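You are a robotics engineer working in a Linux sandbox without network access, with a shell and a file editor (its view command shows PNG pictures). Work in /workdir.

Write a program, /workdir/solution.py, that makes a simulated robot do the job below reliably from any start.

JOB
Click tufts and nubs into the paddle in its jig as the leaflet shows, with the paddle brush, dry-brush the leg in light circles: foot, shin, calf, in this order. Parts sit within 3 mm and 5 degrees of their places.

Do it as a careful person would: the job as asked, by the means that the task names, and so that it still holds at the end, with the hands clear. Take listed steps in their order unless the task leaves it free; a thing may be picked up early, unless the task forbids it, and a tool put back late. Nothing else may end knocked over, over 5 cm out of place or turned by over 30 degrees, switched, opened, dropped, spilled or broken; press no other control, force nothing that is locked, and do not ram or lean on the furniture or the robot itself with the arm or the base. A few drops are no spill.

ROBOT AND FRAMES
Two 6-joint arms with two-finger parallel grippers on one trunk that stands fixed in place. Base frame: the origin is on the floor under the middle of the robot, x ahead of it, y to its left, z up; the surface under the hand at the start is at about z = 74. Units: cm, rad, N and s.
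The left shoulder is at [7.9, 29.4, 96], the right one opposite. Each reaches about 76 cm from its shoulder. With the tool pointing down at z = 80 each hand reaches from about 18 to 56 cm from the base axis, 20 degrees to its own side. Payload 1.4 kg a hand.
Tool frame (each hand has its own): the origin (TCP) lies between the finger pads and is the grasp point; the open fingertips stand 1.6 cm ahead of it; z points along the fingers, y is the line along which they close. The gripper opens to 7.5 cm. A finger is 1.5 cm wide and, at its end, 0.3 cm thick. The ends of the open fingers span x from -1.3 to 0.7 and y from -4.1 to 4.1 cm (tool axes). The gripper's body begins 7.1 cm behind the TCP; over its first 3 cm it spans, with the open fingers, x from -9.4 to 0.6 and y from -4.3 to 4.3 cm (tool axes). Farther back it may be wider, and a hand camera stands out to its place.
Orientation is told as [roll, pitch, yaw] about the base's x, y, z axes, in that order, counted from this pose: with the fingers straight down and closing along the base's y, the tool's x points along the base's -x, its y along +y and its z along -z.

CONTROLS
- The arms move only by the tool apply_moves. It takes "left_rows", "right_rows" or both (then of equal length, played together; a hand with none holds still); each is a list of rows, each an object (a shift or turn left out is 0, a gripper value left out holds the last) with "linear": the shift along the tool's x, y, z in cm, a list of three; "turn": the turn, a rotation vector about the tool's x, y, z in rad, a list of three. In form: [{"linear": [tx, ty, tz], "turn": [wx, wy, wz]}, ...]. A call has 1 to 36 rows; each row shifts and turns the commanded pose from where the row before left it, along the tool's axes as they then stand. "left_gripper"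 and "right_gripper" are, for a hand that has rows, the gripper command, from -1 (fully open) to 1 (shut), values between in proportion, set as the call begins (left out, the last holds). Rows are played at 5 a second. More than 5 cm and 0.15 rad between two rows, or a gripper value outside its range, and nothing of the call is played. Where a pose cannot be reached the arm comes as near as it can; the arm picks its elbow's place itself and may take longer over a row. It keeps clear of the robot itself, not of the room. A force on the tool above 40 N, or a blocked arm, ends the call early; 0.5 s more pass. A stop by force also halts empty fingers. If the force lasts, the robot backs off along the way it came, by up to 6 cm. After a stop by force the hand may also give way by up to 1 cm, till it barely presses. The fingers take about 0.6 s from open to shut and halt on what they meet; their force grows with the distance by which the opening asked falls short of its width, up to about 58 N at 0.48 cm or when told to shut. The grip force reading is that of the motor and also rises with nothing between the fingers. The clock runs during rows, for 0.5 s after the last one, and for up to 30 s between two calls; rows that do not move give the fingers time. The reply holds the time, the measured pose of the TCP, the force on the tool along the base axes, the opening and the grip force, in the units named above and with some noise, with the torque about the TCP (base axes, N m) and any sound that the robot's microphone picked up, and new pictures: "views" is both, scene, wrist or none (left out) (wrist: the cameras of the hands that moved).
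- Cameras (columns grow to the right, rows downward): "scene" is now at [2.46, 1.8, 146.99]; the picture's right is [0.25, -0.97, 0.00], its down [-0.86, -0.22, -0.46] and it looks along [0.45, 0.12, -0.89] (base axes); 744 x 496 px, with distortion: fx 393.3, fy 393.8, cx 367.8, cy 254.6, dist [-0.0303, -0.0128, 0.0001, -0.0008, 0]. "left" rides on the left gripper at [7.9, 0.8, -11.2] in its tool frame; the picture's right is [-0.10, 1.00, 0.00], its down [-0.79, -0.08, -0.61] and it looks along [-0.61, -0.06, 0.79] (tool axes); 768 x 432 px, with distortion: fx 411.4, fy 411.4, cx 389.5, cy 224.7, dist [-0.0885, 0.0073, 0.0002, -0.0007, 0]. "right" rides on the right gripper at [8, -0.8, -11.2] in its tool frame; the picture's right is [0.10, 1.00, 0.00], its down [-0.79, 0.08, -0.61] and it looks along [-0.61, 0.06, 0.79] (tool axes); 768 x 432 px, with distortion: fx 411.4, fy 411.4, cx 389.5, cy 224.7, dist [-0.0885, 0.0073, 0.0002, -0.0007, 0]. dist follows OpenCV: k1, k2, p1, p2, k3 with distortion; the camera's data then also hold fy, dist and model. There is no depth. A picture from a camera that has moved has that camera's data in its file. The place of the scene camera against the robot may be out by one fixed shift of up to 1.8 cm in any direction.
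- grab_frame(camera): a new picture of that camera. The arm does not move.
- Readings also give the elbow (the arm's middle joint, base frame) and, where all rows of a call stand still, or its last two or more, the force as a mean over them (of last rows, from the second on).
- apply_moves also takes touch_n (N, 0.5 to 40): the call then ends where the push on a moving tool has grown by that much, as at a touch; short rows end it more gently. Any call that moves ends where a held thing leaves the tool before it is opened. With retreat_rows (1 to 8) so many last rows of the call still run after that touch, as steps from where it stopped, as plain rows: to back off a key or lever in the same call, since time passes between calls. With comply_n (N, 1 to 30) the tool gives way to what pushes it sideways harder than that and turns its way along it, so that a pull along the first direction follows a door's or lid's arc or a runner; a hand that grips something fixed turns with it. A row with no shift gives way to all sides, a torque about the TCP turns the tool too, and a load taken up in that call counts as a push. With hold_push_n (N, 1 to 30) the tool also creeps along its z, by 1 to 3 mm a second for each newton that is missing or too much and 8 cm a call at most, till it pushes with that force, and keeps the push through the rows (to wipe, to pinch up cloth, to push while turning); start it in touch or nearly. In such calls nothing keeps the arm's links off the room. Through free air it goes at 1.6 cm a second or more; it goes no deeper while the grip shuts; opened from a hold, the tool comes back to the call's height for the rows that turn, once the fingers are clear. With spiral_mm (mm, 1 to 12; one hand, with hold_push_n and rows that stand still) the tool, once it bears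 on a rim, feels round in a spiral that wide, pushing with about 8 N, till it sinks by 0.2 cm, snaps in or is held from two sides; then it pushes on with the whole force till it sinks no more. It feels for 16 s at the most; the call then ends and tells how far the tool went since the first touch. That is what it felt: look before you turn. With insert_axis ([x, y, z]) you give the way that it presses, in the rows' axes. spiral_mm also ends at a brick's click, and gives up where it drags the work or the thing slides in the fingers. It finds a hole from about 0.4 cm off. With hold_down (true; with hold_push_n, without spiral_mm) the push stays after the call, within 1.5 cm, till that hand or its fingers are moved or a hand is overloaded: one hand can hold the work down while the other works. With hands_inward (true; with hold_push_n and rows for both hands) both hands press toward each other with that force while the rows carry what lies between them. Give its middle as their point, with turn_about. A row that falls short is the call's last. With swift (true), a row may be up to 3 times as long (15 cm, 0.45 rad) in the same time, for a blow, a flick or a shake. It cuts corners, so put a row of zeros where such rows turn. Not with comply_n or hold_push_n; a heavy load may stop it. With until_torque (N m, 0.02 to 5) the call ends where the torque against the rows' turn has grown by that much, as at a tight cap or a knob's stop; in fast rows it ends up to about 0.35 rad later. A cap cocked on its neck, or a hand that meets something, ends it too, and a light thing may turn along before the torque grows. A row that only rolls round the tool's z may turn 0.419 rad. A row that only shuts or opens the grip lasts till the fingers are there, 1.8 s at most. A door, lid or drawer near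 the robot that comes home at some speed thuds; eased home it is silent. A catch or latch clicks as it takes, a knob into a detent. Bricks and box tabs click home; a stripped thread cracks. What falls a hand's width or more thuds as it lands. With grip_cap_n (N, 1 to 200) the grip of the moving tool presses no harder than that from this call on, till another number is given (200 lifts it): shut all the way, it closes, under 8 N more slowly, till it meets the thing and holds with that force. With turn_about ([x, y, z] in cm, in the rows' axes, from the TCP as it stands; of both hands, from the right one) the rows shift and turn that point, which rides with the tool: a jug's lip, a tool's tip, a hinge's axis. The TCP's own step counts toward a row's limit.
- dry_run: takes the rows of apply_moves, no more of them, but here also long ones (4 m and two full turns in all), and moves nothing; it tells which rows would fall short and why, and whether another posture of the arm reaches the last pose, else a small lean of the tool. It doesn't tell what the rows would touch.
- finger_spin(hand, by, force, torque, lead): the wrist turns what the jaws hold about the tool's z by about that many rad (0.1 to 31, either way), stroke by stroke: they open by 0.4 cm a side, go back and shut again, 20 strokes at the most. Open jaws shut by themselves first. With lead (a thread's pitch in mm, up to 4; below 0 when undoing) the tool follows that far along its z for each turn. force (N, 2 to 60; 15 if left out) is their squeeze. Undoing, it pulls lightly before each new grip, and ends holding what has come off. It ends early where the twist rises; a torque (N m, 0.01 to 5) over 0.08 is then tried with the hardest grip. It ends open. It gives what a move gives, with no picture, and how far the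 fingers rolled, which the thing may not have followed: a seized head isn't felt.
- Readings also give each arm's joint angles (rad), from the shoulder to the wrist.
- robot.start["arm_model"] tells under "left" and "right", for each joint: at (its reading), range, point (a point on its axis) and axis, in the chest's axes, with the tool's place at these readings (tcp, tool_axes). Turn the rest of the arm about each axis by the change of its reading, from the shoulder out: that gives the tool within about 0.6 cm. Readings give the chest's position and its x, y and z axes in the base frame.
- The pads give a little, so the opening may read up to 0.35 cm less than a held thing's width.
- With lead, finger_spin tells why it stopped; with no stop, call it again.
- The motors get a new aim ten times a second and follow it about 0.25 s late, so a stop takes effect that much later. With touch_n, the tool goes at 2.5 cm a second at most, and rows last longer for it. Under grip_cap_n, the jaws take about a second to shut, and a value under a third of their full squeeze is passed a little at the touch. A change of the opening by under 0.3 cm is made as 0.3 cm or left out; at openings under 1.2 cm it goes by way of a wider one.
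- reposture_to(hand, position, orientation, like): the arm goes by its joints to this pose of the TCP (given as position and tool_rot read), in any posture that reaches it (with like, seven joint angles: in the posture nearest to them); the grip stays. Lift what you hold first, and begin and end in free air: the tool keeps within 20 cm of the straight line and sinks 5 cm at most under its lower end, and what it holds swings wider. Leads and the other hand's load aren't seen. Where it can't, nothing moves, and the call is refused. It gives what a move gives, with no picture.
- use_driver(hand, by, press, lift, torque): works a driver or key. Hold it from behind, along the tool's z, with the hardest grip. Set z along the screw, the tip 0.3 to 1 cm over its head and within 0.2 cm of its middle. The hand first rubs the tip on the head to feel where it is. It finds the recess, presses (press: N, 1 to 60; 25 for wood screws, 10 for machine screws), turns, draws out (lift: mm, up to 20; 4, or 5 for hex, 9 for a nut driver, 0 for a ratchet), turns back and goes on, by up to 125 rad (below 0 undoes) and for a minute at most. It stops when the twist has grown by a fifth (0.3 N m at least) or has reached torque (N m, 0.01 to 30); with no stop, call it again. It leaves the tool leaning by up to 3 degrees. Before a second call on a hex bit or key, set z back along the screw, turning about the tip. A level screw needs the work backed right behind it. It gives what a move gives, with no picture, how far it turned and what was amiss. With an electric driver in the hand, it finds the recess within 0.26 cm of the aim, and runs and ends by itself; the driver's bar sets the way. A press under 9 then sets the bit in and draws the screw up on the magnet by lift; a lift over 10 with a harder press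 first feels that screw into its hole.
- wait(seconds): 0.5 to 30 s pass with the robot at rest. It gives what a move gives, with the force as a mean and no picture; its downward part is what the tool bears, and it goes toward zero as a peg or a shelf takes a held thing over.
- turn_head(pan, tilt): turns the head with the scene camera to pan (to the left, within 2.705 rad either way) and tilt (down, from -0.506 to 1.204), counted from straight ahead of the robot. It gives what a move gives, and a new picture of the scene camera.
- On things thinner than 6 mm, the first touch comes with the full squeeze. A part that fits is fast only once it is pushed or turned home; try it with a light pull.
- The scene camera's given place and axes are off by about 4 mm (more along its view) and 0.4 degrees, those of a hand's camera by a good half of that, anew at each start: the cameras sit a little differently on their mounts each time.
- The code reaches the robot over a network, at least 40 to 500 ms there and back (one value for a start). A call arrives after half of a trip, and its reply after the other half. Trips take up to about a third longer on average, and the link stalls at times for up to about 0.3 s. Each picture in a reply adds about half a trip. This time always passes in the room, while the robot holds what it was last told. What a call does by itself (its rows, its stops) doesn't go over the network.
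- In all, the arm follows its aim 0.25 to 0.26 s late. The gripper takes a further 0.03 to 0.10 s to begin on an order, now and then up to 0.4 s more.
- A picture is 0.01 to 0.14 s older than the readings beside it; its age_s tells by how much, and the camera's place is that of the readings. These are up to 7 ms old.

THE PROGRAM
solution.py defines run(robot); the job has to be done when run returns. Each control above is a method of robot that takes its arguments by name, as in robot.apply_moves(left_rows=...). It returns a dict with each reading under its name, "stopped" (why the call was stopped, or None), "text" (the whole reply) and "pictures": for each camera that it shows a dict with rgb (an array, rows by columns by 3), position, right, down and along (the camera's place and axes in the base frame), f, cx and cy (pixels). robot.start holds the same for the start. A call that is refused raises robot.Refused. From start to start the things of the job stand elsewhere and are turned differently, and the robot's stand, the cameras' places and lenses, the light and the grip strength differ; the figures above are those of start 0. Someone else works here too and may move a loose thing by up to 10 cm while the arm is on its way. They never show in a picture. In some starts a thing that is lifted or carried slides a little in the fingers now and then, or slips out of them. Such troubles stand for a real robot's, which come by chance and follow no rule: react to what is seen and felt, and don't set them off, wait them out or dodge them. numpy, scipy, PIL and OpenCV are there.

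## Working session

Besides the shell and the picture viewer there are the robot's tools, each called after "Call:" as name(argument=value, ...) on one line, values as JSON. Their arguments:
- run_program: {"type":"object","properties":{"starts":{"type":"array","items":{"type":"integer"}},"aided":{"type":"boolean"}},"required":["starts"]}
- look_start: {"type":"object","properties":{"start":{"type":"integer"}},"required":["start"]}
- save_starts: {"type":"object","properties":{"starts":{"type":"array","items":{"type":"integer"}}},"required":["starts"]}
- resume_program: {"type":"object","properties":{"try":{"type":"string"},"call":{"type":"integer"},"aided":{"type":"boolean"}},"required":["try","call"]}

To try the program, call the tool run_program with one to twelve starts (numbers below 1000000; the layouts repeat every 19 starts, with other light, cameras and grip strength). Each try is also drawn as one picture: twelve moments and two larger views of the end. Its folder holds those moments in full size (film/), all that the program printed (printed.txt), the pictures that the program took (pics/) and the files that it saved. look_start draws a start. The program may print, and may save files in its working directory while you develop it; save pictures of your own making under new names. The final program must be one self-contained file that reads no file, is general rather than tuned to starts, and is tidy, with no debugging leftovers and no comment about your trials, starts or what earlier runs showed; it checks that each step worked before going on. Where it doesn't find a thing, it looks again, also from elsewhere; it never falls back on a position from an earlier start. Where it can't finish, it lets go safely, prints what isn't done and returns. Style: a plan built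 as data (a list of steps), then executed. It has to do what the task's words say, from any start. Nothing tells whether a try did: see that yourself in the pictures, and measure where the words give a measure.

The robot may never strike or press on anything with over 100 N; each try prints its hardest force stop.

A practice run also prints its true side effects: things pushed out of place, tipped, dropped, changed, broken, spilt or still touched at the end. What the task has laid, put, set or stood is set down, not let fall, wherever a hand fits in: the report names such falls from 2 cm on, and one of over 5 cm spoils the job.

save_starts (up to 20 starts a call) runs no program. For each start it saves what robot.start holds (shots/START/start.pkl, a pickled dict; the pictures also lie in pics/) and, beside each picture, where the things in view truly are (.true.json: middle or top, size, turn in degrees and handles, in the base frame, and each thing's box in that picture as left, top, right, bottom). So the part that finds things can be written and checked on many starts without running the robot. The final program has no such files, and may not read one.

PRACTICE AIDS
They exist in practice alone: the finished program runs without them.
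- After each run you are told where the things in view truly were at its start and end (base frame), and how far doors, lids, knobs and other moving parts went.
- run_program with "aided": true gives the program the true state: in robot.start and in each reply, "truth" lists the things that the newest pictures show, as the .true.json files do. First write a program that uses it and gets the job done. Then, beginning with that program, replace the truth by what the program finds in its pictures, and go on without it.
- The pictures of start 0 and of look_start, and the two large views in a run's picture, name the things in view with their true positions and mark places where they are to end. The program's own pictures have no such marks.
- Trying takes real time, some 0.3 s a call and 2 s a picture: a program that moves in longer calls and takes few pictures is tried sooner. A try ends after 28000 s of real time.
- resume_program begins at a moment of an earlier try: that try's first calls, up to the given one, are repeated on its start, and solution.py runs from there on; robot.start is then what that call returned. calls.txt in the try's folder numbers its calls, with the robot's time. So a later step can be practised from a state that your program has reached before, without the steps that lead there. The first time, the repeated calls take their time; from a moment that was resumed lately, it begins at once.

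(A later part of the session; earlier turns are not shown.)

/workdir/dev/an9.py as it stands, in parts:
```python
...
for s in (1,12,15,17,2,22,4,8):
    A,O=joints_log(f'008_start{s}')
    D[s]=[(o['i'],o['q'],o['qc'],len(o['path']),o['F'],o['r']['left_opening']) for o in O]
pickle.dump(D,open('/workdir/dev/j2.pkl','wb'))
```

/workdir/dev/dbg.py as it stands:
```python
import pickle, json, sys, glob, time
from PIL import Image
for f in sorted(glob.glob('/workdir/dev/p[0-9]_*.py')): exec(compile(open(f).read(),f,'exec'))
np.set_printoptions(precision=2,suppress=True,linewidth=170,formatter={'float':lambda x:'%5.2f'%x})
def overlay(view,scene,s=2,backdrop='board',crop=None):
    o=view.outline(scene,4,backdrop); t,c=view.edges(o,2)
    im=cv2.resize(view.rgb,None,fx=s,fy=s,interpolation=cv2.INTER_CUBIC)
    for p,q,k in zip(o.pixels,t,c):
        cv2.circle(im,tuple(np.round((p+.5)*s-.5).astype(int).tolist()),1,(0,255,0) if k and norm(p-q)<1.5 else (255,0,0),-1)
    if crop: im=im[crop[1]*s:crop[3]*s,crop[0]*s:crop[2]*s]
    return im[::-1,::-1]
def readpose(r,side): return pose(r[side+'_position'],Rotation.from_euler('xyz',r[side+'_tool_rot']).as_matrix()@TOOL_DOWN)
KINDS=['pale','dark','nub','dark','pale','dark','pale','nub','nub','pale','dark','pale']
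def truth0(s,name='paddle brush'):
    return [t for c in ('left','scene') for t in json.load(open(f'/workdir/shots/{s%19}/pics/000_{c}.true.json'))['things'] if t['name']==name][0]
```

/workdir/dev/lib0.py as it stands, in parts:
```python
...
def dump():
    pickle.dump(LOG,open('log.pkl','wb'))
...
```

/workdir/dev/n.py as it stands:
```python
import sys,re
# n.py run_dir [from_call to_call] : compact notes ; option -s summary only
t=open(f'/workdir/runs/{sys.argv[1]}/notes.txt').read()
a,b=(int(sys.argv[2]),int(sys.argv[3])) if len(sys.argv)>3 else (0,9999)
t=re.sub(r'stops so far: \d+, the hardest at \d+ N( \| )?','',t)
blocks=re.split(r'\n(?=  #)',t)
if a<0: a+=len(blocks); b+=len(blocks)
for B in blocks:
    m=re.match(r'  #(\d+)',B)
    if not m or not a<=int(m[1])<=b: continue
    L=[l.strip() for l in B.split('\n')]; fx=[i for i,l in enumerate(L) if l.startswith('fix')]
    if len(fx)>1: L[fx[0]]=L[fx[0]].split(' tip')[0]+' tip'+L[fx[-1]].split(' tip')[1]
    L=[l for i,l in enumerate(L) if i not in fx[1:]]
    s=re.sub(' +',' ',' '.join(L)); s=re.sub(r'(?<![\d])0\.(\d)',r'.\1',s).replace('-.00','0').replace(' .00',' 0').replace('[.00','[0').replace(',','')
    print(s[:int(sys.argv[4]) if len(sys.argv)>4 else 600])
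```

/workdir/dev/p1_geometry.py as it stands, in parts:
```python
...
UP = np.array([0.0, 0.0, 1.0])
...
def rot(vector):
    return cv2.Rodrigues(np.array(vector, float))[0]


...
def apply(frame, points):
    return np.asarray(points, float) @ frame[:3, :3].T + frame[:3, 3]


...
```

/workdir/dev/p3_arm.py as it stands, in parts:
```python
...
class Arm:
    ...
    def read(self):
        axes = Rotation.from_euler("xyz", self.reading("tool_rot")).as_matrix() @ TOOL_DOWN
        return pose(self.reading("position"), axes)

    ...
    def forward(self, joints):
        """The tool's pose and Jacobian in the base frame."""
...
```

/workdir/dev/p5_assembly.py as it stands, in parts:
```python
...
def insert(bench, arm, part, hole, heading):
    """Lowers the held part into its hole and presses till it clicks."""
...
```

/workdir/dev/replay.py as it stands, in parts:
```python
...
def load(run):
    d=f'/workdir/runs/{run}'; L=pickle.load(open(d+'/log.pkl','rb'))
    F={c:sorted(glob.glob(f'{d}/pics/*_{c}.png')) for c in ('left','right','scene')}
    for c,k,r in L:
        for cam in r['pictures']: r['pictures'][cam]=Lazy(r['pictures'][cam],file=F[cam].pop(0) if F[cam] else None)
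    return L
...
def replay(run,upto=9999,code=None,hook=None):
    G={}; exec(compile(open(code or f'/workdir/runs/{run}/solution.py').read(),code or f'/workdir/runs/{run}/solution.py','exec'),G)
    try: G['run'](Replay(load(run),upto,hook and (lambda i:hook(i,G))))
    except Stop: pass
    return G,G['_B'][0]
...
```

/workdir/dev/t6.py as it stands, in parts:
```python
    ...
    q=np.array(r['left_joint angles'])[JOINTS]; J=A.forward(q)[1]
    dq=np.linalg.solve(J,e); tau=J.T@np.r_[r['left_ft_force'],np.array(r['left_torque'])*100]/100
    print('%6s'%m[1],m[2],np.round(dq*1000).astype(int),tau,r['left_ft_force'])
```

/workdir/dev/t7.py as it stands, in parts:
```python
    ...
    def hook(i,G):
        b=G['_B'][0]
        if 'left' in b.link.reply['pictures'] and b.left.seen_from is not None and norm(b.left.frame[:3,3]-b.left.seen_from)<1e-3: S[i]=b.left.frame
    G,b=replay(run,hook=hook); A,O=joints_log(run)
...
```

```bash
cd /workdir; cat > dev/plot.py <<'E'
import cv2, numpy as np
from PIL import Image
COL=[(220,0,0),(0,0,220),(0,150,0),(0,0,0),(200,120,0),(160,0,160),(0,160,160),(128,128,128)]
def panel(series,title='',w=400,h=260,xl=None,yl=None,lines=False):
    im=np.full((h,w,3),255,np.uint8); X=np.hstack([s[0] for s in series]); Y=np.hstack([s[1] for s in series])
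    xl=xl or (X.min(),X.max()+1e-9); yl=yl or (Y.min(),Y.max()+1e-9)
    px=lambda x:(35+(np.asarray(x)-xl[0])/(xl[1]-xl[0])*(w-45)).astype(int); py=lambda y:(h-20-(np.asarray(y)-yl[0])/(yl[1]-yl[0])*(h-35)).astype(int)
    for x in np.linspace(*xl,5): cv2.line(im,(int(px(x)),15),(int(px(x)),h-20),(225,)*3); cv2.putText(im,'%.3g'%x,(int(px(x))-14,h-5),0,.35,(0,0,0))
    for y in np.linspace(*yl,5): cv2.line(im,(35,int(py(y))),(w-10,int(py(y))),(225,)*3); cv2.putText(im,'%.3g'%y,(1,int(py(y))+4),0,.35,(0,0,0))
    for s,c in zip(series,COL*9):
        P=np.c_[px(s[0]),py(s[1])]
        if lines and len(P): cv2.polylines(im,[P.astype(np.int32)],False,c)
        for p in P: cv2.circle(im,tuple(p.tolist()),2,c,-1)
    cv2.putText(im,title,(40,11),0,.4,(0,0,0)); return im
def sheet(ims,cols=3,out='/workdir/v/a.png'):
    while len(ims)%cols: ims=ims+[ims[0]*0]
    Image.fromarray(np.vstack([np.hstack(ims[i:i+cols]) for i in range(0,len(ims),cols)])).save(out)
E
cat > dev/an11.py <<'E'
import pickle, numpy as np,sys; sys.path.insert(0,'dev'); from plot import *
D=pickle.load(open('/workdir/dev/j2.pkl','rb')); ims=[]
for s in (1,17,8):
    O=D[s]
    for j in (1,2,3):
        dq=np.array([o[1][j]-p[1][j] for p,o in zip(O,O[1:])])*1000; e=np.array([o[2][j]-o[1][j] for o in O[1:]])*1000; q=np.array([o[0] for o in O[1:]])
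        ok=np.array([abs(o[4][2])<5 for o in O[1:]])
        ims.append(panel([(q[m],e[m]) for m in (ok&(dq>3),ok&(dq<-3),ok&(abs(dq)<=3))],f'start {s} J{j+1} lag vs call; red +, blue -',yl=(-30,30)))
sheet(ims)
E
python3 dev/an11.py; python3 dev/jl.py 008_start17 38 62 | cut -c1-120
```

```text
38 q3 1.78 dcmd [ -1  17  12 -29   0  -1] dq [ -3  17  14 -30  -4  -2] lag [  1  -5  15 -18  -7  -6] ik-rd [ 1 -3  3] e 
39 q3 1.79 dcmd [  0  26  11 -37   0   0] dq [  2   9   5 -21  -2  -2] lag [  0  13  18 -31  -4  -5] ik-rd [-1  0  0] e 
40 q3 1.78 dcmd [  0 -13 -18  31   4   5] dq [-2 -4 -5  7  0  2] lag [ 0  2  6 -8 -1 -2] ik-rd [ 2 -1  1] e [ 0.08 -0.02
41 q3 1.78 dcmd [0 0 0 0 0 0] dq [ 2 -1  0  0  0  0] lag [ 0  5  5 -9 -1 -2] ik-rd [0 0 1] e [ 0.06 -0.02  0.28] None
42 q3 1.73 dcmd [  0 -88 -60 148   0   0] dq [ -2 -75 -52 126   0   0] lag [ 1 -9 -1 14  0  0] ik-rd [ 1 -2  1] e [ 0.18
43 q3 0.66 dcmd [  240   610 -1039   505   -11     1] dq [  241   607 -1060   536    -8     3] lag [  0  -9  24 -20  -4 
44 q3 0.71 dcmd [  0  24  42 -66   0   0] dq [  1  21  46 -68   0   0] lag [  0  -3  16 -16  -3  -4] ik-rd [ 1 -2  1] e 
45 q3 0.72 dcmd [0 0 0 0 0 0] dq [ 0  3 -4  0  0  0] lag [  0  -3  13 -11  -3  -3] ik-rd [-2  5 -4] e [ 0.02 -0.01  0.13
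46 q3 1.15 dcmd [-291 -309  420 -114   20   -3] dq [-291 -316  433 -121   14   -3] lag [ 1  2  4 -7  3 -2] ik-rd [ 0  0 
47 q3 1.17 dcmd [  1  14  32 -47   1   1] dq [  0  16  30 -47   1   0] lag [ 1 -1  9 -9  4 -2] ik-rd [ 1 -2  1] e [ 0.03
48 q3 1.18 dcmd [  1   2  10 -12   1   1] dq [  2   4   8 -12   0   0] lag [ 1 -2  9 -8  4 -1] ik-rd [0 0 1] e [ 0.04 -0
49 q3 1.20 dcmd [  0  11  19 -29   0   0] dq [  0   8  21 -26   0   0] lag [  1  -1   9 -11   5   0] ik-rd [ 2 -2  0] e 
50 q3 1.22 dcmd [  0  16  17 -34   0   0] dq [  0   4  12 -18   2  -2] lag [  0  14  11 -26   1   1] ik-rd [0 1 0] e [-0
51 q3 1.21 dcmd [  0 -14 -11  26  -1  -1] dq [ 0 -4 -3  4  0 -2] lag [ 1  1  5 -4  2  2] ik-rd [ 2 -2  0] e [ 0.08 -0.01
52 q3 1.21 dcmd [0 0 0 0 0 0] dq [ 0 -1  0  0 -2  0] lag [ 1  3  6 -6  1  0] ik-rd [ 1 -2  2] e [ 0.09 -0.00  0.30] None
53 q3 1.13 dcmd [  0 -51 -91 142   0   0] dq [  0 -34 -87 120   0   0] lag [  1 -12  -1  17   1   2] ik-rd [0 0 0] e [ 0
54 q3 1.29 dcmd [484 -33 176  45 -20   2] dq [483 -40 160  75 -12  -3] lag [  1  -5  13 -11  -6   6] ik-rd [ 0  2 -2] e 
55 q3 1.31 dcmd [  7  32  23 -55   2   7] dq [  5  32  25 -56   0   3] lag [  2  -6  14 -10  -5   9] ik-rd [ 1  0 -1] e 
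56 q3 1.31 dcmd [ 7  2 -3  2  2  7] dq [ 7  1  0 -1  0  7] lag [  4  -5  12 -10  -2  11] ik-rd [ 0 -2  1] e [ 0.26  0.10
57 q3 1.31 dcmd [0 0 0 0 0 0] dq [0 0 0 0 4 4] lag [ 3 -6 12 -9 -5  8] ik-rd [ 1 -2  0] e [ 0.26  0.09  0.02] 0.018
58 q3 0.54 dcmd [-460  300 -746  452   -4  -10] dq [-457  318 -761  459   -2   -4] lag [  1 -25  31 -19  -6   2] ik-rd [
59 q3 0.58 dcmd [ -3  -4  43 -38  -1  -2] dq [ -2   0  33 -32  -2   0] lag [  0 -28  38 -25  -7  -2] ik-rd [ 1 -3  2] e 
60 q3 0.61 dcmd [ -3  -2  19 -17  -1  -3] dq [ -3  -5  24 -21   0  -1] lag [  0 -22  29 -18  -6  -5] ik-rd [-1  0 -1] e 
61 q3 0.62 dcmd [-3 -2 11 -9 -1 -3] dq [ -2  -4  16 -12  -1  -2] lag [ -1 -21  24 -16  -6  -5] ik-rd [-1  1  0] e [-0.08
62 q3 0.61 dcmd [-2  3 -7  4 -1 -2] dq [-2  0 -9  0  0 -2] lag [ -1 -19  27 -12  -6  -5] ik-rd [0 0 0] e [ 0.10 -0.03 -0
```

View /workdir/v/a.png

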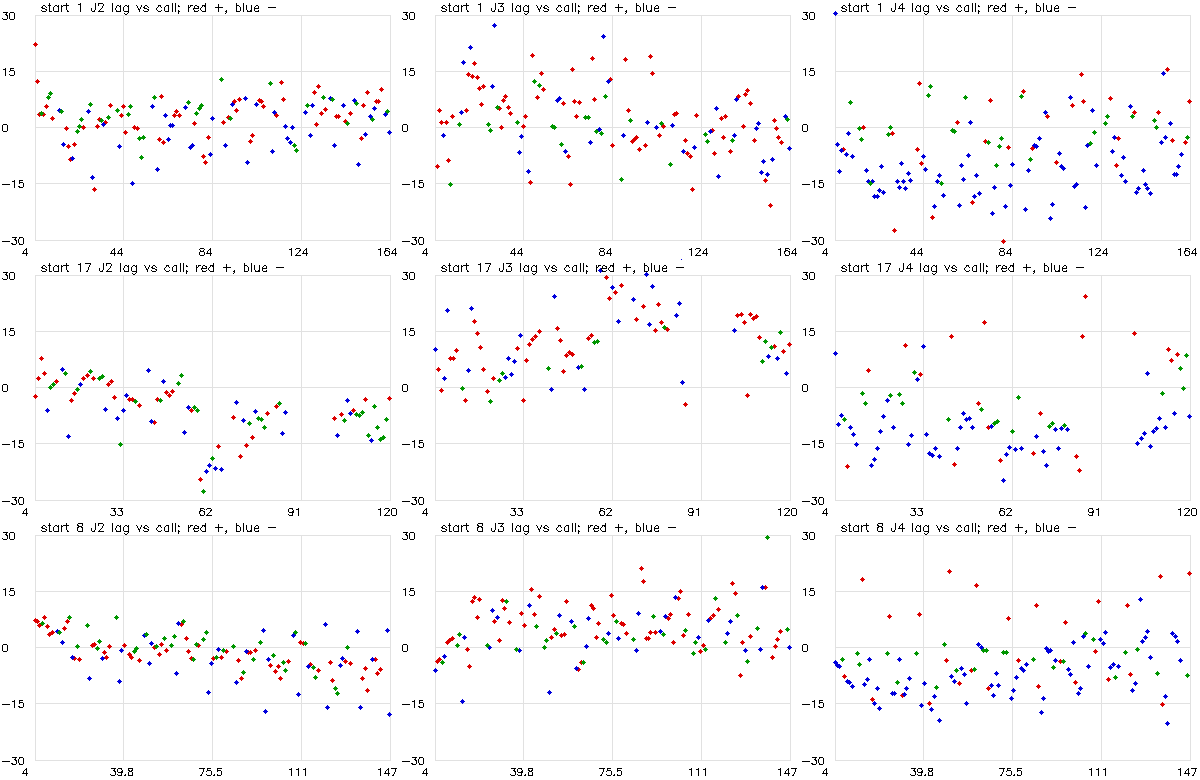

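```bash
cd /workdir; cat > dev/an12.py <<'E'
import sys; sys.path.insert(0,'dev'); from replay import *
D={}
for s in map(int,sys.argv[2:]):
    run=f'008_start{s}'; rec=[]; path=[]
    def hook(i,G):
        b=G['_B'][0]; a=b.left
        if 'patched' not in G:
            G['patched']=1; f=G['Arm'].solve
            def g(self,*x,**k):
                r=f(self,*x,**k)
                if k.get('margin')==0.03 and self.side=='left': path.append(r[0])
                return r
            G['Arm'].solve=g
        r=b.link.reply
        rec.append(dict(i=i,q=a.joints,frame=a.frame,read=a.read,seen='left' in r['pictures'],F=r['left_ft_force'],op=r['left_opening'],next=list(path),J=a.forward(a.joints)[1],base=a.base)); path.clear()
    replay(run,hook=hook); D[s]=rec
pickle.dump(D,open(sys.argv[1],'wb'))
E
(python3 dev/an12.py dev/k1.pkl 1 12 22 >/dev/null & python3 dev/an12.py dev/k2.pkl 4 8 17 >/dev/null; wait)
cat > dev/an13.py <<'E'
exec(open('dev/p1_geometry.py').read()); import pickle
from scipy.optimize import least_squares
np.set_printoptions(precision=3,suppress=True,linewidth=200)
D={**pickle.load(open('dev/k1.pkl','rb')),**pickle.load(open('dev/k2.pkl','rb'))}
tip=np.array([0,0,3.5])
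def res(x,kind,truth,runs=D,detail=False):
    out=[]
    for s in runs:
        R=D[s]; st=np.zeros(6); aim=None
        for p,o in zip(R,R[1:]):
            if not p['next']: continue
            if aim is None: aim=p['next'][0]
            a0,s0=aim,st
            for q in p['next']:
                dc=q-aim; aim=q; b=x[:6]/1e3
                st=np.clip(st+dc*x[6:],-b,b) if kind=='hard' else b*np.sign(dc)+(st-b*np.sign(dc))*np.exp(-abs(dc)/(2*b)*x[6:])
            zt=apply(o['frame'],[0,0,1.55])[2]
            if len(p['next'])<=4 and p['seen'] and o['seen'] and abs(p['op']-o['op'])<.1 and (o['op']>3 or zt>(80.55 if o['op']>1.45 else 79.7)) and abs(o['F'][2])<5:
                d=p['J']@((aim-a0)-(st-s0)); pred=p['base'][:3,:3]@(d[:3]+np.cross(d[3:],p['read'][:3,:3]@tip))
                got=apply(o['frame'],tip)-apply(p['frame'],tip) if truth=='seen' else p['base'][:3,:3]@(apply(o['read'],tip)-apply(p['read'],tip))
                out.append(rot(UP*p['q'][0])@(got-pred))
    return np.array(out)
for truth in ('read','seen'):
    r=res(np.r_[np.ones(6)*1e-3,np.ones(6)],'hard',truth); print(truth,len(r),'none',r.std(0),np.median(abs(r),0))
    for kind in ('hard','dahl'):
        x0=np.r_[2,6,6,13,8,8,np.ones(6)]
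        f=least_squares(lambda x:np.r_[res(x,kind,truth).ravel()/.05,(x-x0)/np.r_[np.ones(6)*4,np.ones(6)*.3]],x0,loss='soft_l1',max_nfev=12,diff_step=.03)
        r=res(f.x,kind,truth); print(kind,f.x.round(1),r.std(0),np.median(abs(r),0))
E
time python3 dev/an13.py
```

```text
read 227 none [0.172 0.058 0.208] [0.063 0.032 0.062]
hard [-1.3  4.1 -4.2  9.4  6.4  5.   1.1  0.5  1.   0.5  0.1  1.3] [0.108 0.056 0.145] [0.061 0.032 0.057]
dahl [ 1.5  5.   1.3 11.3  8.   8.   0.1  1.3  1.   1.2  0.6  1.2] [0.101 0.059 0.141] [0.053 0.032 0.052]
seen 227 none [0.197 0.117 0.249] [0.069 0.068 0.065]
hard [ 0.   5.1  1.2  9.8  5.1 11.6  1.   0.6  1.   0.3 -5.   1.2] [0.16  0.086 0.181] [0.065 0.036 0.06 ]
dahl [ 1.6  6.4  4.8 13.   8.   8.   0.7  1.7  0.6  1.6 -0.   1.4] [0.163 0.111 0.189] [0.065 0.06  0.057]/workdir/dev/an13.py:16: RuntimeWarning: overflow encountered in multiply
  st=np.clip(st+dc*x[6:],-b,b) if kind=='hard' else b*np.sign(dc)+(st-b*np.sign(dc))*np.exp(-abs(dc)/(2*b)*x[6:])
/workdir/dev/an13.py:19: RuntimeWarning: invalid value encountered in subtract
  d=p['J']@((aim-a0)-(st-s0)); pred=p['base'][:3,:3]@(d[:3]+np.cross(d[3:],p['read'][:3,:3]@tip))
/workdir/dev/an13.py:27: RuntimeWarning: overflow encountered in divide
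  f=least_squares(lambda x:np.r_[res(x,kind,truth).ravel()/.05,(x-x0)/np.r_[np.ones(6)*4,np.ones(6)*.3]],x0,loss='soft_l1',max_nfev=12,diff_step=.03)

real	0m12.825s
user	0m12.875s
sys	0m0.040s
```

```bash
cd /workdir; grep -l spiral runs/*/solution.py; grep -n -i -E "spiral|hold_push" runs/00[2-7]*/calls.txt | cut -c1-260 | head -12; grep -i -h -E "spiral|sank|felt|first touch|pushed" runs/00[2-5]*/printed.txt | cut -c1-400 | head; python3 dev/n.py 008_start17 -16 -1 260
```

```text
runs/004_start0/solution.py
push left t 78.9 p [46.71 15.43 80.11] e [ 0.08   0.155 -1.273] [-2.4 -1.7  0.2] F [-1.6  0.6  5.2] [0.23, -0.08, 0.06] open 1.26 30.8 stopped in row 10 (left hand): it sank and bears again, or is held from two sides; the commanded pose is now the measured one ['the left tool went since the first touch: [0.04, 0.05, -0.1]', 'heard: snap', 'stopped in row 10 (left hand): it sank and bears again, or
#105 p89 t188.2 L2 open 3.63 F[.8 -.6 .9] fix [.04 .06 -.04] [.04 .04 .01] tip [-6.63 -16.96 78.06] sup .8 miss [-.10 -.11 .17]
#106 p90 t189.5 L2 open 1.58 F[4.1 -3.6 1.8] fix [-.04 .02 -.06] [.04 .12 -.06] tip [-6.75 -16.92 77.79] sup .74 part dark 1.0 [.03 .07 0 -.98 -.10 0] paddle [.49 -.07 1.17] INSERT third left -.37
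#107 p91 t193.5 L16 open 1.58 F[-.8 .2 1.7] fix [.08 -.36 .33] [-.72 -.77 .01] tip [-.43 2.04 82.49] sup .86 part dark .89 [-.02 .02 -.02 .37 -.11 -.04] paddle [.50 -.07 1.38] miss [-.22 .35 -1.58]
#108 p92 t195.1 L4 open 1.58 F[-1.0 -.3 1.6] fix [-.03 -.15 -.02] [-.04 .12 -.14] tip [-.56 2.10 80.91] sup .85 part dark .93 [0 .02 0 .21 .03 -.05] paddle [.50 -.06 1.41] miss [-.09 .28 -1.51]
#109 p93 t196.2 L2 open 1.58 F[-.6 .3 1.5] fix [.01 -.04 0] [-.02 -.03 -.15] tip [-.60 2.25 80.52] sup .85 part dark .91 [0 0 0 .07 .10 -.01] paddle [.51 -.05 1.47] miss [-.05 .13 -1.11]
#110 p94 t197.4 L2 open 1.58 F[.9 -.5 .8] fix [0 -.02 -.03] [-.04 .09 -.01] tip [-.70 2.48 80.28] sup .84 part dark .89 [-.01 -.01 0 -.02 .08 -.05] paddle [.51 -.05 1.46] miss [.07 -.09 -.87]
#111 p95 t198.6 L2 open 1.58 F[-3.3 1.4 .4] fix [0 .02 0] [.01 0 .12] tip [-.68 2.48 80.29] sup .85 part dark .91 [0 0 0 .04 .06 -.05] paddle [.51 -.04 1.47] miss [.05 -.09 -.88]
#112 p96 t200.2 L4 open 1.58 F[-1.0 -.7 2.6] fix [.03 .09 .05] [.01 -.05 .01] tip [-.63 2.46 79.94] sup .83 part dark .87 [0 .02 -.01 .53 -.09 0] paddle [.51 -.04 1.48] miss [.01 -.09 -.52]
#113 p97 t201.6 L3 open 1.58 F[-.7 .5 -1.0] fix [-.01 .08 -.13] [.09 .08 .16] tip [-.41 2.37 80.30] sup .85 part dark .89 [0 -.02 .01 -.14 .14 -.06] paddle [.52 -.04 1.40] miss [-.21 .03 -.89]
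#114 p98 t202.7 L2 open 1.58 F[4.3 -3.0 -1.8] fix [.03 .05 -.05] [0 -.04 .10] tip [-.54 2.42 80.51] sup .85 part dark .96 [0 0 0 -.04 .11 -.04] paddle [.53 -.04 1.39] miss [-.07 -.03 -1.10]
#115 p99 t204.5 L5 open 1.58 F[1.6 -.9 .2] fix [.03 .02 .12] [-.01 -.03 .01] tip [-.77 2.51 80.10] sup .82 part dark .82 [-.02 .02 -.02 .30 -.03 0] paddle [.52 -.04 1.42] miss [.18 -.14 -.68]
#116 p100 t205.9 L3 open 1.58 F[-.6 .9 -.3] fix [-.02 .02 -.05] [-.12 .05 .06] tip [-.46 2.38 80.57] sup .86 part dark .96 [.01 -.02 .02 -.15 .13 -.04] paddle [.52 -.04 1.37] miss [-.16 .02 -1.17]
#117 p101 t207.1 L2 open 1.58 F[2.3 -.8 .1] fix [0 0 0] [.01 -.01 -.03] tip [-.48 2.35 80.58] sup .85 part dark .92 [0 0 0 -.04 .08 -.03] paddle [.52 -.04 1.37] miss [-.14 .04 -1.18]
#118 p102 t208.2 L2 open 1.58 F[4.8 -2.5 -1.2] fix [0 .01 -.06] [.04 .10 -.11] tip [-.88 2.47 80.27] sup .83 part dark .88 [.01 0 .01 .14 -.10 0] paddle [.52 -.04 1.42] miss [.26 -.09 -.88]
#119 p103 t209.4 L2 open 1.58 F[-.9 .8 -.8] fix [.01 -.02 .05] [-.03 -.09 0] tip [-.58 2.34 80.53] sup .85 part dark .95 [-.01 0 -.01 -.07 .10 -.05] paddle [.52 -.04 1.39] miss [-.03 .04 -1.13]
#120 p104 t211.2 L5 open 1.58 F[-1.4 .3 2.5] fix [.04 0 .09] [-.07 -.12 -.02] tip [-.66 2.36 80.12] sup .84 part dark .91 [0 0 0 .04 0 0] paddle [.52 -.04 1.42] miss [.05 .02 -.72] 
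```

```bash
cd /workdir; grep -n -B3 -A3 spiral runs/004_start0/solution.py | cut -c1-220; grep -h -B2 -A2 "first touch" runs/004_start0/printed.txt | cut -c1-700; grep -h -o "stops so far.*" runs/004_start0/printed.txt | sort | uniq -c | head; tail -8 runs/004_start0/calls.txt | cut -c1-200; python3 dev/replay.py 2 2.2 270,100,520,300 008_start17:111,112,119,120
```

```text
158-            for i in range(9):
159-                L.go(L.cp-[0,0,.4],views='wrist' if i%2 else 'none',tag='down'); near(L.r,L.p)
160-        else:
161:            L.call([STILL]*10,hold_push_n=15,spiral_mm=4,insert_axis=ax,views='wrist'); L.say('push'); near(L.r,L.p); L.sync()
162-            L.go(L.cp,tag='still')
163-        L.go(L.p,grip=-0.1,views='wrist',tag='open'); near(L.r,L.p)
164-        L.go(L.cp+[0,0,4],step=2,views='wrist',tag='up'); near(L.r,L.p)
settle left t 65.1 p [46.54 15.34 81.3 ] e [-0.09   0.065 -0.083] [0.2 0.  0.6] F [0.2 0.3 0.5] [0.07, 0.01, 0.04] open 1.23 27.9 None []
   TRUTH {'name': 'massage nub', 'centre': [46.4, 15.5, 79.9], 'size': [1.4, 1.4, 2.6], 'yaw': -90.0, 'tilt': 1, 'foot_top_z': [78.6, 81.3]}
push left t 78.9 p [46.71 15.43 80.11] e [ 0.08   0.155 -1.273] [-2.4 -1.7  0.2] F [-1.6  0.6  5.2] [0.23, -0.08, 0.06] open 1.26 30.8 stopped in row 10 (left hand): it sank and bears again, or is held from two sides; the commanded pose is now the measured one ['the left tool went since the first touch: [0.04, 0.05, -0.1]', 'heard: snap', 'stopped in row 10 (left hand): it sank and bears again, or is held from two sides; the commanded pose is now the measured one']
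   TRUTH {'name': 'massage nub', 'centre': [46.6, 15.4, 78.8], 'size': [1.4, 1.4, 2.6], 'yaw': -91.0, 'tilt': 1, 'foot_top_z': [77.5, 80.1]}
still left t 80.3 p [46.72 15.42 80.12] e [ 0.01 -0.01  0.01] [-0.  -0.1  0. ] F [-2.1 -0.4  3.9] [0.11, -0.06, -0.01] open 1.26 31.3 None []
40 60.8 s apply_moves
41 62.0 s apply_moves
42 63.6 s apply_moves
43 65.1 s apply_moves
44 78.9 s apply_moves
45 80.3 s apply_moves
46 81.8 s apply_moves
47 83.4 s apply_moves
Could not click a dark part into the third left hole: the peg doesn't find its hole.
Not done: click a dark part into the third left hole; click a pale part into the second right hole; click a pale part into the second left hole; click a pale part into the fourth right hole; click a pale part into the fourth left hole.
```

View /workdir/v/a.png

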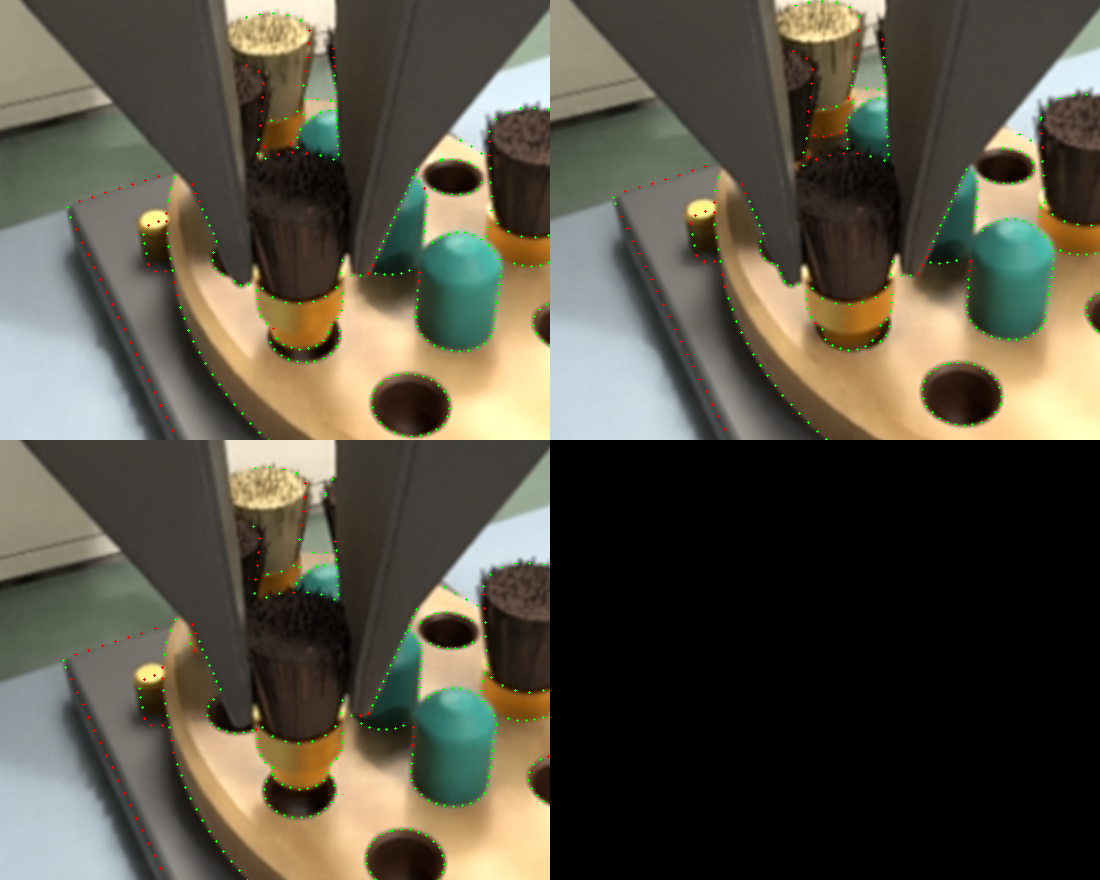

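```bash
cd /workdir; for s in 12 4 22 2; do echo == $s; python3 - <<E
import re
t=open('runs/008_start$s/notes.txt').read(); last=None
for B in re.split(r'\n(?=  #)',t):
    m=re.findall(r'paddle \[(.*?)\]',B)
    if m:
        v=list(map(float,m[-1].split()))
        if last and (abs(v[2]-last[2])>1 or abs(v[0]-last[0])>.15): print(B.split()[0],v,end='; ')
        last=v
print()
E
python3 dev/n.py 008_start$s -7 -1 200; done
```

```text
== 12

#101 p87 t177.6 L6 open 2.09 F[.0 .3 -2.6] fix [-.09 .04 -.30] [.16 .14 -.01] tip [-.65 -2.45 83.79] sup .88 INSERTED True == click a dark part into the third left hole PICK left dark [.70 -22.50 75.9
#102 p88 t180.3 L9 open 3.57 F[3.0 -3.2 .4] fix [-.25 .14 -.18] [.36 .14 .03] tip [.15 -22.25 80.24] sup .82 part dark .88 [-.01 0 0 0 0 0] paddle [.25 .14 -.27] miss [.63 -.32 -2.00]
#103 p89 t182.0 L5 open 3.57 F[-5.6 3.5 .8] fix [-.09 .09 .04] [.01 -.01 .03] tip [.88 -22.55 78.51] sup .8 miss [-.11 -.01 -.27]
#104 p90 t183.1 L2 open 3.57 F[.6 -.2 1.4] fix [.10 .01 -.01] [-.08 -.02 .12] tip [.93 -22.58 78.32] sup .8 miss [-.16 .02 -.08]
#105 p91 t184.4 L2 open 1.60 F[-6.3 5.7 .2] fix [-.09 .01 0] [.11 -.03 -.12] tip [.93 -22.64 78.31] sup .8 part dark 1.0 [.05 .02 0 .06 -.65 0] paddle [.25 .14 -.27] INSERT third left -.28
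#106 p92 t188.5 L17 open 1.60 F[-3.1 1.6 -.2] LOOK FAILED .41
#107 p93 t189.9 L2 open 1.60 F[.2 -.3 -1.4] LOOK FAILED .38 
== 4

#115 p101 t197.0 L2 open 1.58 F[2.6 -1.4 -2.0] fix [-.01 -.01 .01] [.02 -.02 .02] tip [-1.26 2.79 80.62] sup .85 part dark .8 [0 0 0 -.03 -.05 0] paddle [.30 .08 .46] miss [-.16 .03 -1.23]
#116 p102 t198.2 L2 open 1.58 F[3.7 -1.5 -.9] fix [.02 .01 0] [-.04 -.07 0] tip [-1.40 2.84 80.53] sup .84 part dark .86 [0 0 0 -.07 -.03 -.01] paddle [.30 .09 .45] miss [-.01 -.02 -1.15]
#117 p103 t199.9 L5 open 1.58 F[-.3 -.9 1.8] fix [.07 .09 .14] [-.02 -.09 .10] tip [-1.51 2.90 80.01] sup .85 part dark .78 [-.04 .02 -.04 .07 .05 0] paddle [.30 .09 .48] miss [.14 -.09 -.58]
#118 p104 t201.3 L3 open 1.58 F[.6 -.9 -2.6] fix [-.07 -.05 -.15] [-.01 .09 -.01] tip [-1.38 2.86 80.28] sup .85 part dark .86 [.04 -.02 .04 -.11 -.03 .01] paddle [.30 .09 .49] miss [-.03 -.03 -.90]
#119 p105 t202.5 L2 open 1.58 F[1.6 -1.6 -1.9] fix [.03 .04 0] [-.03 .13 -.02] tip [-1.29 2.83 80.60] sup .85 part dark .82 [0 0 0 .02 -.07 .01] paddle [.30 .09 .46] miss [-.13 -.01 -1.22]
#120 p106 t203.6 L2 open 1.58 F[6.2 -1.9 -1.1] fix [0 .08 .01] [-.02 -.02 .06] tip [-1.35 2.85 80.58] sup .85 part dark .84 [0 0 0 -.05 -.04 0] paddle [.30 .09 .44] miss [-.07 -.02 -1.19]
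#121 p107 t205.4 L5 open 1.58 F[.0 -.7 2.2] fix [.04 .02 .15] [.07 -.16 .12] tip [-1.60 2.90 80.02] sup .84 part dark .76 [-.03 0 -.03 -.15 .11 -.02] paddle [.29 .09 .56] miss [.20 -.08 -.61] 
== 22

#25 p23 t51.2 L4 open 1.22 F[.0 -.8 3.2] fix [.03 .11 .05] [.07 -.09 .11] tip [.25 .05 79.21] sup .89 part nub .47 [-.04 .01 -.04 .97 -.06 .04] paddle [.04 -.01 -.11] miss [-.04 -.08 -.53]
#26 p24 t52.8 L3 open 1.25 F[.6 .2 -2.3] fix [-.08 -.06 -.14] [-.06 -.07 .04] tip [.34 0 79.48] sup .9 part nub .57 [-.03 -.01 -.03 .72 -.01 .06] paddle [.09 -.01 -.13] miss [-.05 -.02 -.77]
#27 p25 t54.3 L2 open 1.25 F[.6 .8 -2.0] fix [-.06 .07 -.01] [.06 .11 .12] tip [.25 .03 79.81] sup .9 part nub .55 [0 .01 0 .13 .03 .05] paddle [.09 -.01 -.10] miss [.03 -.07 -1.09]
#28 p26 t56.3 L5 open 1.25 F[.4 -.1 2.6] fix [.11 .04 .13] [-.06 -.08 .05] tip [.32 .01 79.61] sup .9 part nub .57 [0 0 0 .38 .02 .09] paddle [.09 -.01 -.09] miss [-.03 -.05 -.90]
#29 p27 t57.7 L2 open 1.25 F[-1.7 1.6 -1.7] fix [-.03 .03 -.10] [-.01 .04 0] tip [.39 -.01 79.66] sup .9 part nub .55 [0 0 0 .21 .04 .09] paddle [.09 0 -.08] miss [-.10 -.02 -.96]
#30 p28 t59.1 L2 open 1.25 F[-1.0 .8 -1.8] fix [-.02 -.02 -.01] [.05 .11 0] tip [.33 .01 79.70] sup .9 part nub .57 [0 .01 0 .23 .04 .10] paddle [.09 0 -.09] miss [-.04 -.05 -1.00]
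#31 p29 t60.9 L4 open 1.25 F[1.1 -1.2 1.3] fix [.05 .05 .11] [-.09 -.12 .08] tip [.15 .06 79.44] sup .9 part nub .55 [0 -.01 0 -.11 .06 .08] paddle [.09 0 -.10] miss [.14 -.09 -.74] 
== 2

#22 p22 t39.3 L2 open 1.24 F[-4.9 2.6 -.5] fix [-.02 0 -.07] [.04 -.08 0] tip [3.28 -.62 79.84] sup .95 part nub .65 [0 .01 0 .28 -.09 -.03] paddle [.09 -.10 -.25] miss [-.22 .16 -1.25]
#23 p23 t40.4 L2 open 1.24 F[4.8 -2.3 -1.0] fix [-.05 -.13 -.08] [.06 .14 -.09] tip [2.97 -.49 79.46] sup .94 part nub .69 [-.01 -.02 0 -.54 .29 .05] paddle [.09 -.10 -.27] miss [.11 .04 -.88]
#24 p24 t41.9 L4 open 1.24 F[6.3 -3.1 -.9] fix [.09 -.03 -.06] [.04 -.14 -.25] tip [2.68 -.30 79.34] sup .92 part nub .7 [0 0 0 -.08 .07 0] paddle [0 -.05 .39] miss [.28 -.07 -.74]
#25 p25 t43.0 L2 open 1.24 F[-2.0 1.3 -.4] fix [-.03 -.04 .06] [.06 -.05 -.11] tip [3.27 -.54 80.08] sup .94 part nub .7 [0 .01 0 .04 .04 -.05] paddle [0 -.02 .48] miss [-.33 .20 -1.45]
#26 p26 t44.1 L2 open 1.24 F[6.9 -2.4 -.7] fix [0 -.03 -.02] [-.05 .12 .01] tip [2.69 -.27 79.31] sup .94 part nub .72 [0 0 .01 .26 -.10 .01] paddle [-.01 -.01 .52] miss [.25 -.07 -.71]
#27 p27 t45.2 L2 open 1.24 F[-1.8 1.5 -1.6] fix [0 0 .05] [-.02 -.17 0] tip [3.00 -.40 79.70] sup .94 part nub .72 [0 .02 -.01 .44 -.16 -.02] paddle [-.01 -.01 .52] miss [-.07 .06 -1.08]
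#28 p28 t46.9 L5 open 1.24 F[1.1 -.1 1.5] fix [-.03 -.08 .12] [-.03 -.01 -.12] tip [2.85 -.33 79.33] sup .93 part nub .74 [0 -.01 .01 .02 .02 -.01] paddle [-.01 -.01 .51] miss [.09 -.01 -.73] 
```

```bash
cd /workdir; python3 - <<'E'
import pickle,glob,json
for s in range(19):
    T=json.load(open(glob.glob(f'shots/{s}/pics/*scene.true.json')[0]))['things']
    P=[t for t in T if t['name']=='paddle brush'][0]['centre']
    print(s,[([round(a-b,1) for a,b in zip(t['centre'],P)],t['yaw']) for t in T if t['name']=='practice leg'],end='; ')
print()
for r in sorted(glob.glob('runs/00[6-8]*')):
    L=pickle.load(open(r+'/log.pkl','rb')); last=None; out=[]
    for i,e in enumerate(L):
        rep=e[2] if isinstance(e,tuple) else e
        for t in rep.get('truth',[]):
            if t['name']=='practice leg':
                v=(t['centre'][:2],t['yaw'])
                if last is None or abs(v[0][0]-last[0][0])+abs(v[0][1]-last[0][1])>.5: out.append((i,rep['clock'],v))
                last=v
    print(r,out)
E
```

```text
0 [([0.2, 29.0, -0.1], -90.0)]; 1 [([0.2, 29.0, -0.1], -90.0)]; 2 [([0.2, 29.0, -0.1], -90.0)]; 3 [([0.2, 29.0, -0.1], -90.0)]; 4 [([0.2, 29.0, -0.1], -90.0)]; 5 [([0.2, 29.0, -0.1], -90.0)]; 6 [([0.2, 29.0, -0.1], -90.0)]; 7 [([0.2, 29.0, -0.1], -90.0)]; 8 [([0.2, 29.0, -0.1], -90.0)]; 9 [([0.2, 29.0, -0.1], -90.0)]; 10 [([0.2, 29.0, -0.1], -90.0)]; 11 [([0.2, 29.0, -0.1], -90.0)]; 12 [([-4.8, 28.4, -0.1], -85.0)]; 13 [([0.2, 29.0, -0.1], -90.0)]; 14 [([0.2, 29.0, -0.1], -90.0)]; 15 [([0.2, 29.0, -0.1], -90.0)]; 16 [([0.2, 29.0, -0.1], -90.0)]; 17 [([-3.2, 28.8, -0.1], -78.0)]; 18 [([0.2, 29.0, -0.1], -90.0)]; Traceback (most recent call last):
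  File "<stdin>", line 8, in <module>
FileNotFoundError: [Errno 2] No such file or directory: 'runs/006_start0/log.pkl'
```

```bash
cd /workdir; cat > dev/an14.py <<'E'
import sys; sys.path.insert(0,'dev'); from plot import *
src=open('dev/an13.py').read().split("for truth in")[0].replace("out.append(rot(UP*p['q'][0])@(got-pred))","out.append(np.r_[rot(UP*p['q'][0])@got,rot(UP*p['q'][0])@pred])")
exec(src)
ims=[]
for x in (np.r_[np.ones(6)*1e-3,np.ones(6)],np.r_[1e-3,4.5,2,9.5,1e-3,1e-3,np.ones(6)],np.r_[1e-3,5,1.2,9.8,1e-3,1e-3,1,.6,1,.3,1,1]):
    R=[res(x,'hard','seen',[s]) for s in D]
    for a in range(3): ims.append(panel([(r[:,3+a],r[:,a]) for r in R],'seen vs predicted '+'radial side z'.split()[a]+' rms %.3f'%np.vstack([r[:,:3]-r[:,3:] for r in R])[:,a].clip(-.5,.5).std(),xl=(-.6,.6),yl=(-.6,.6),h=300))
sheet(ims)
E
python3 dev/an14.py
```

```text
(no output)
```

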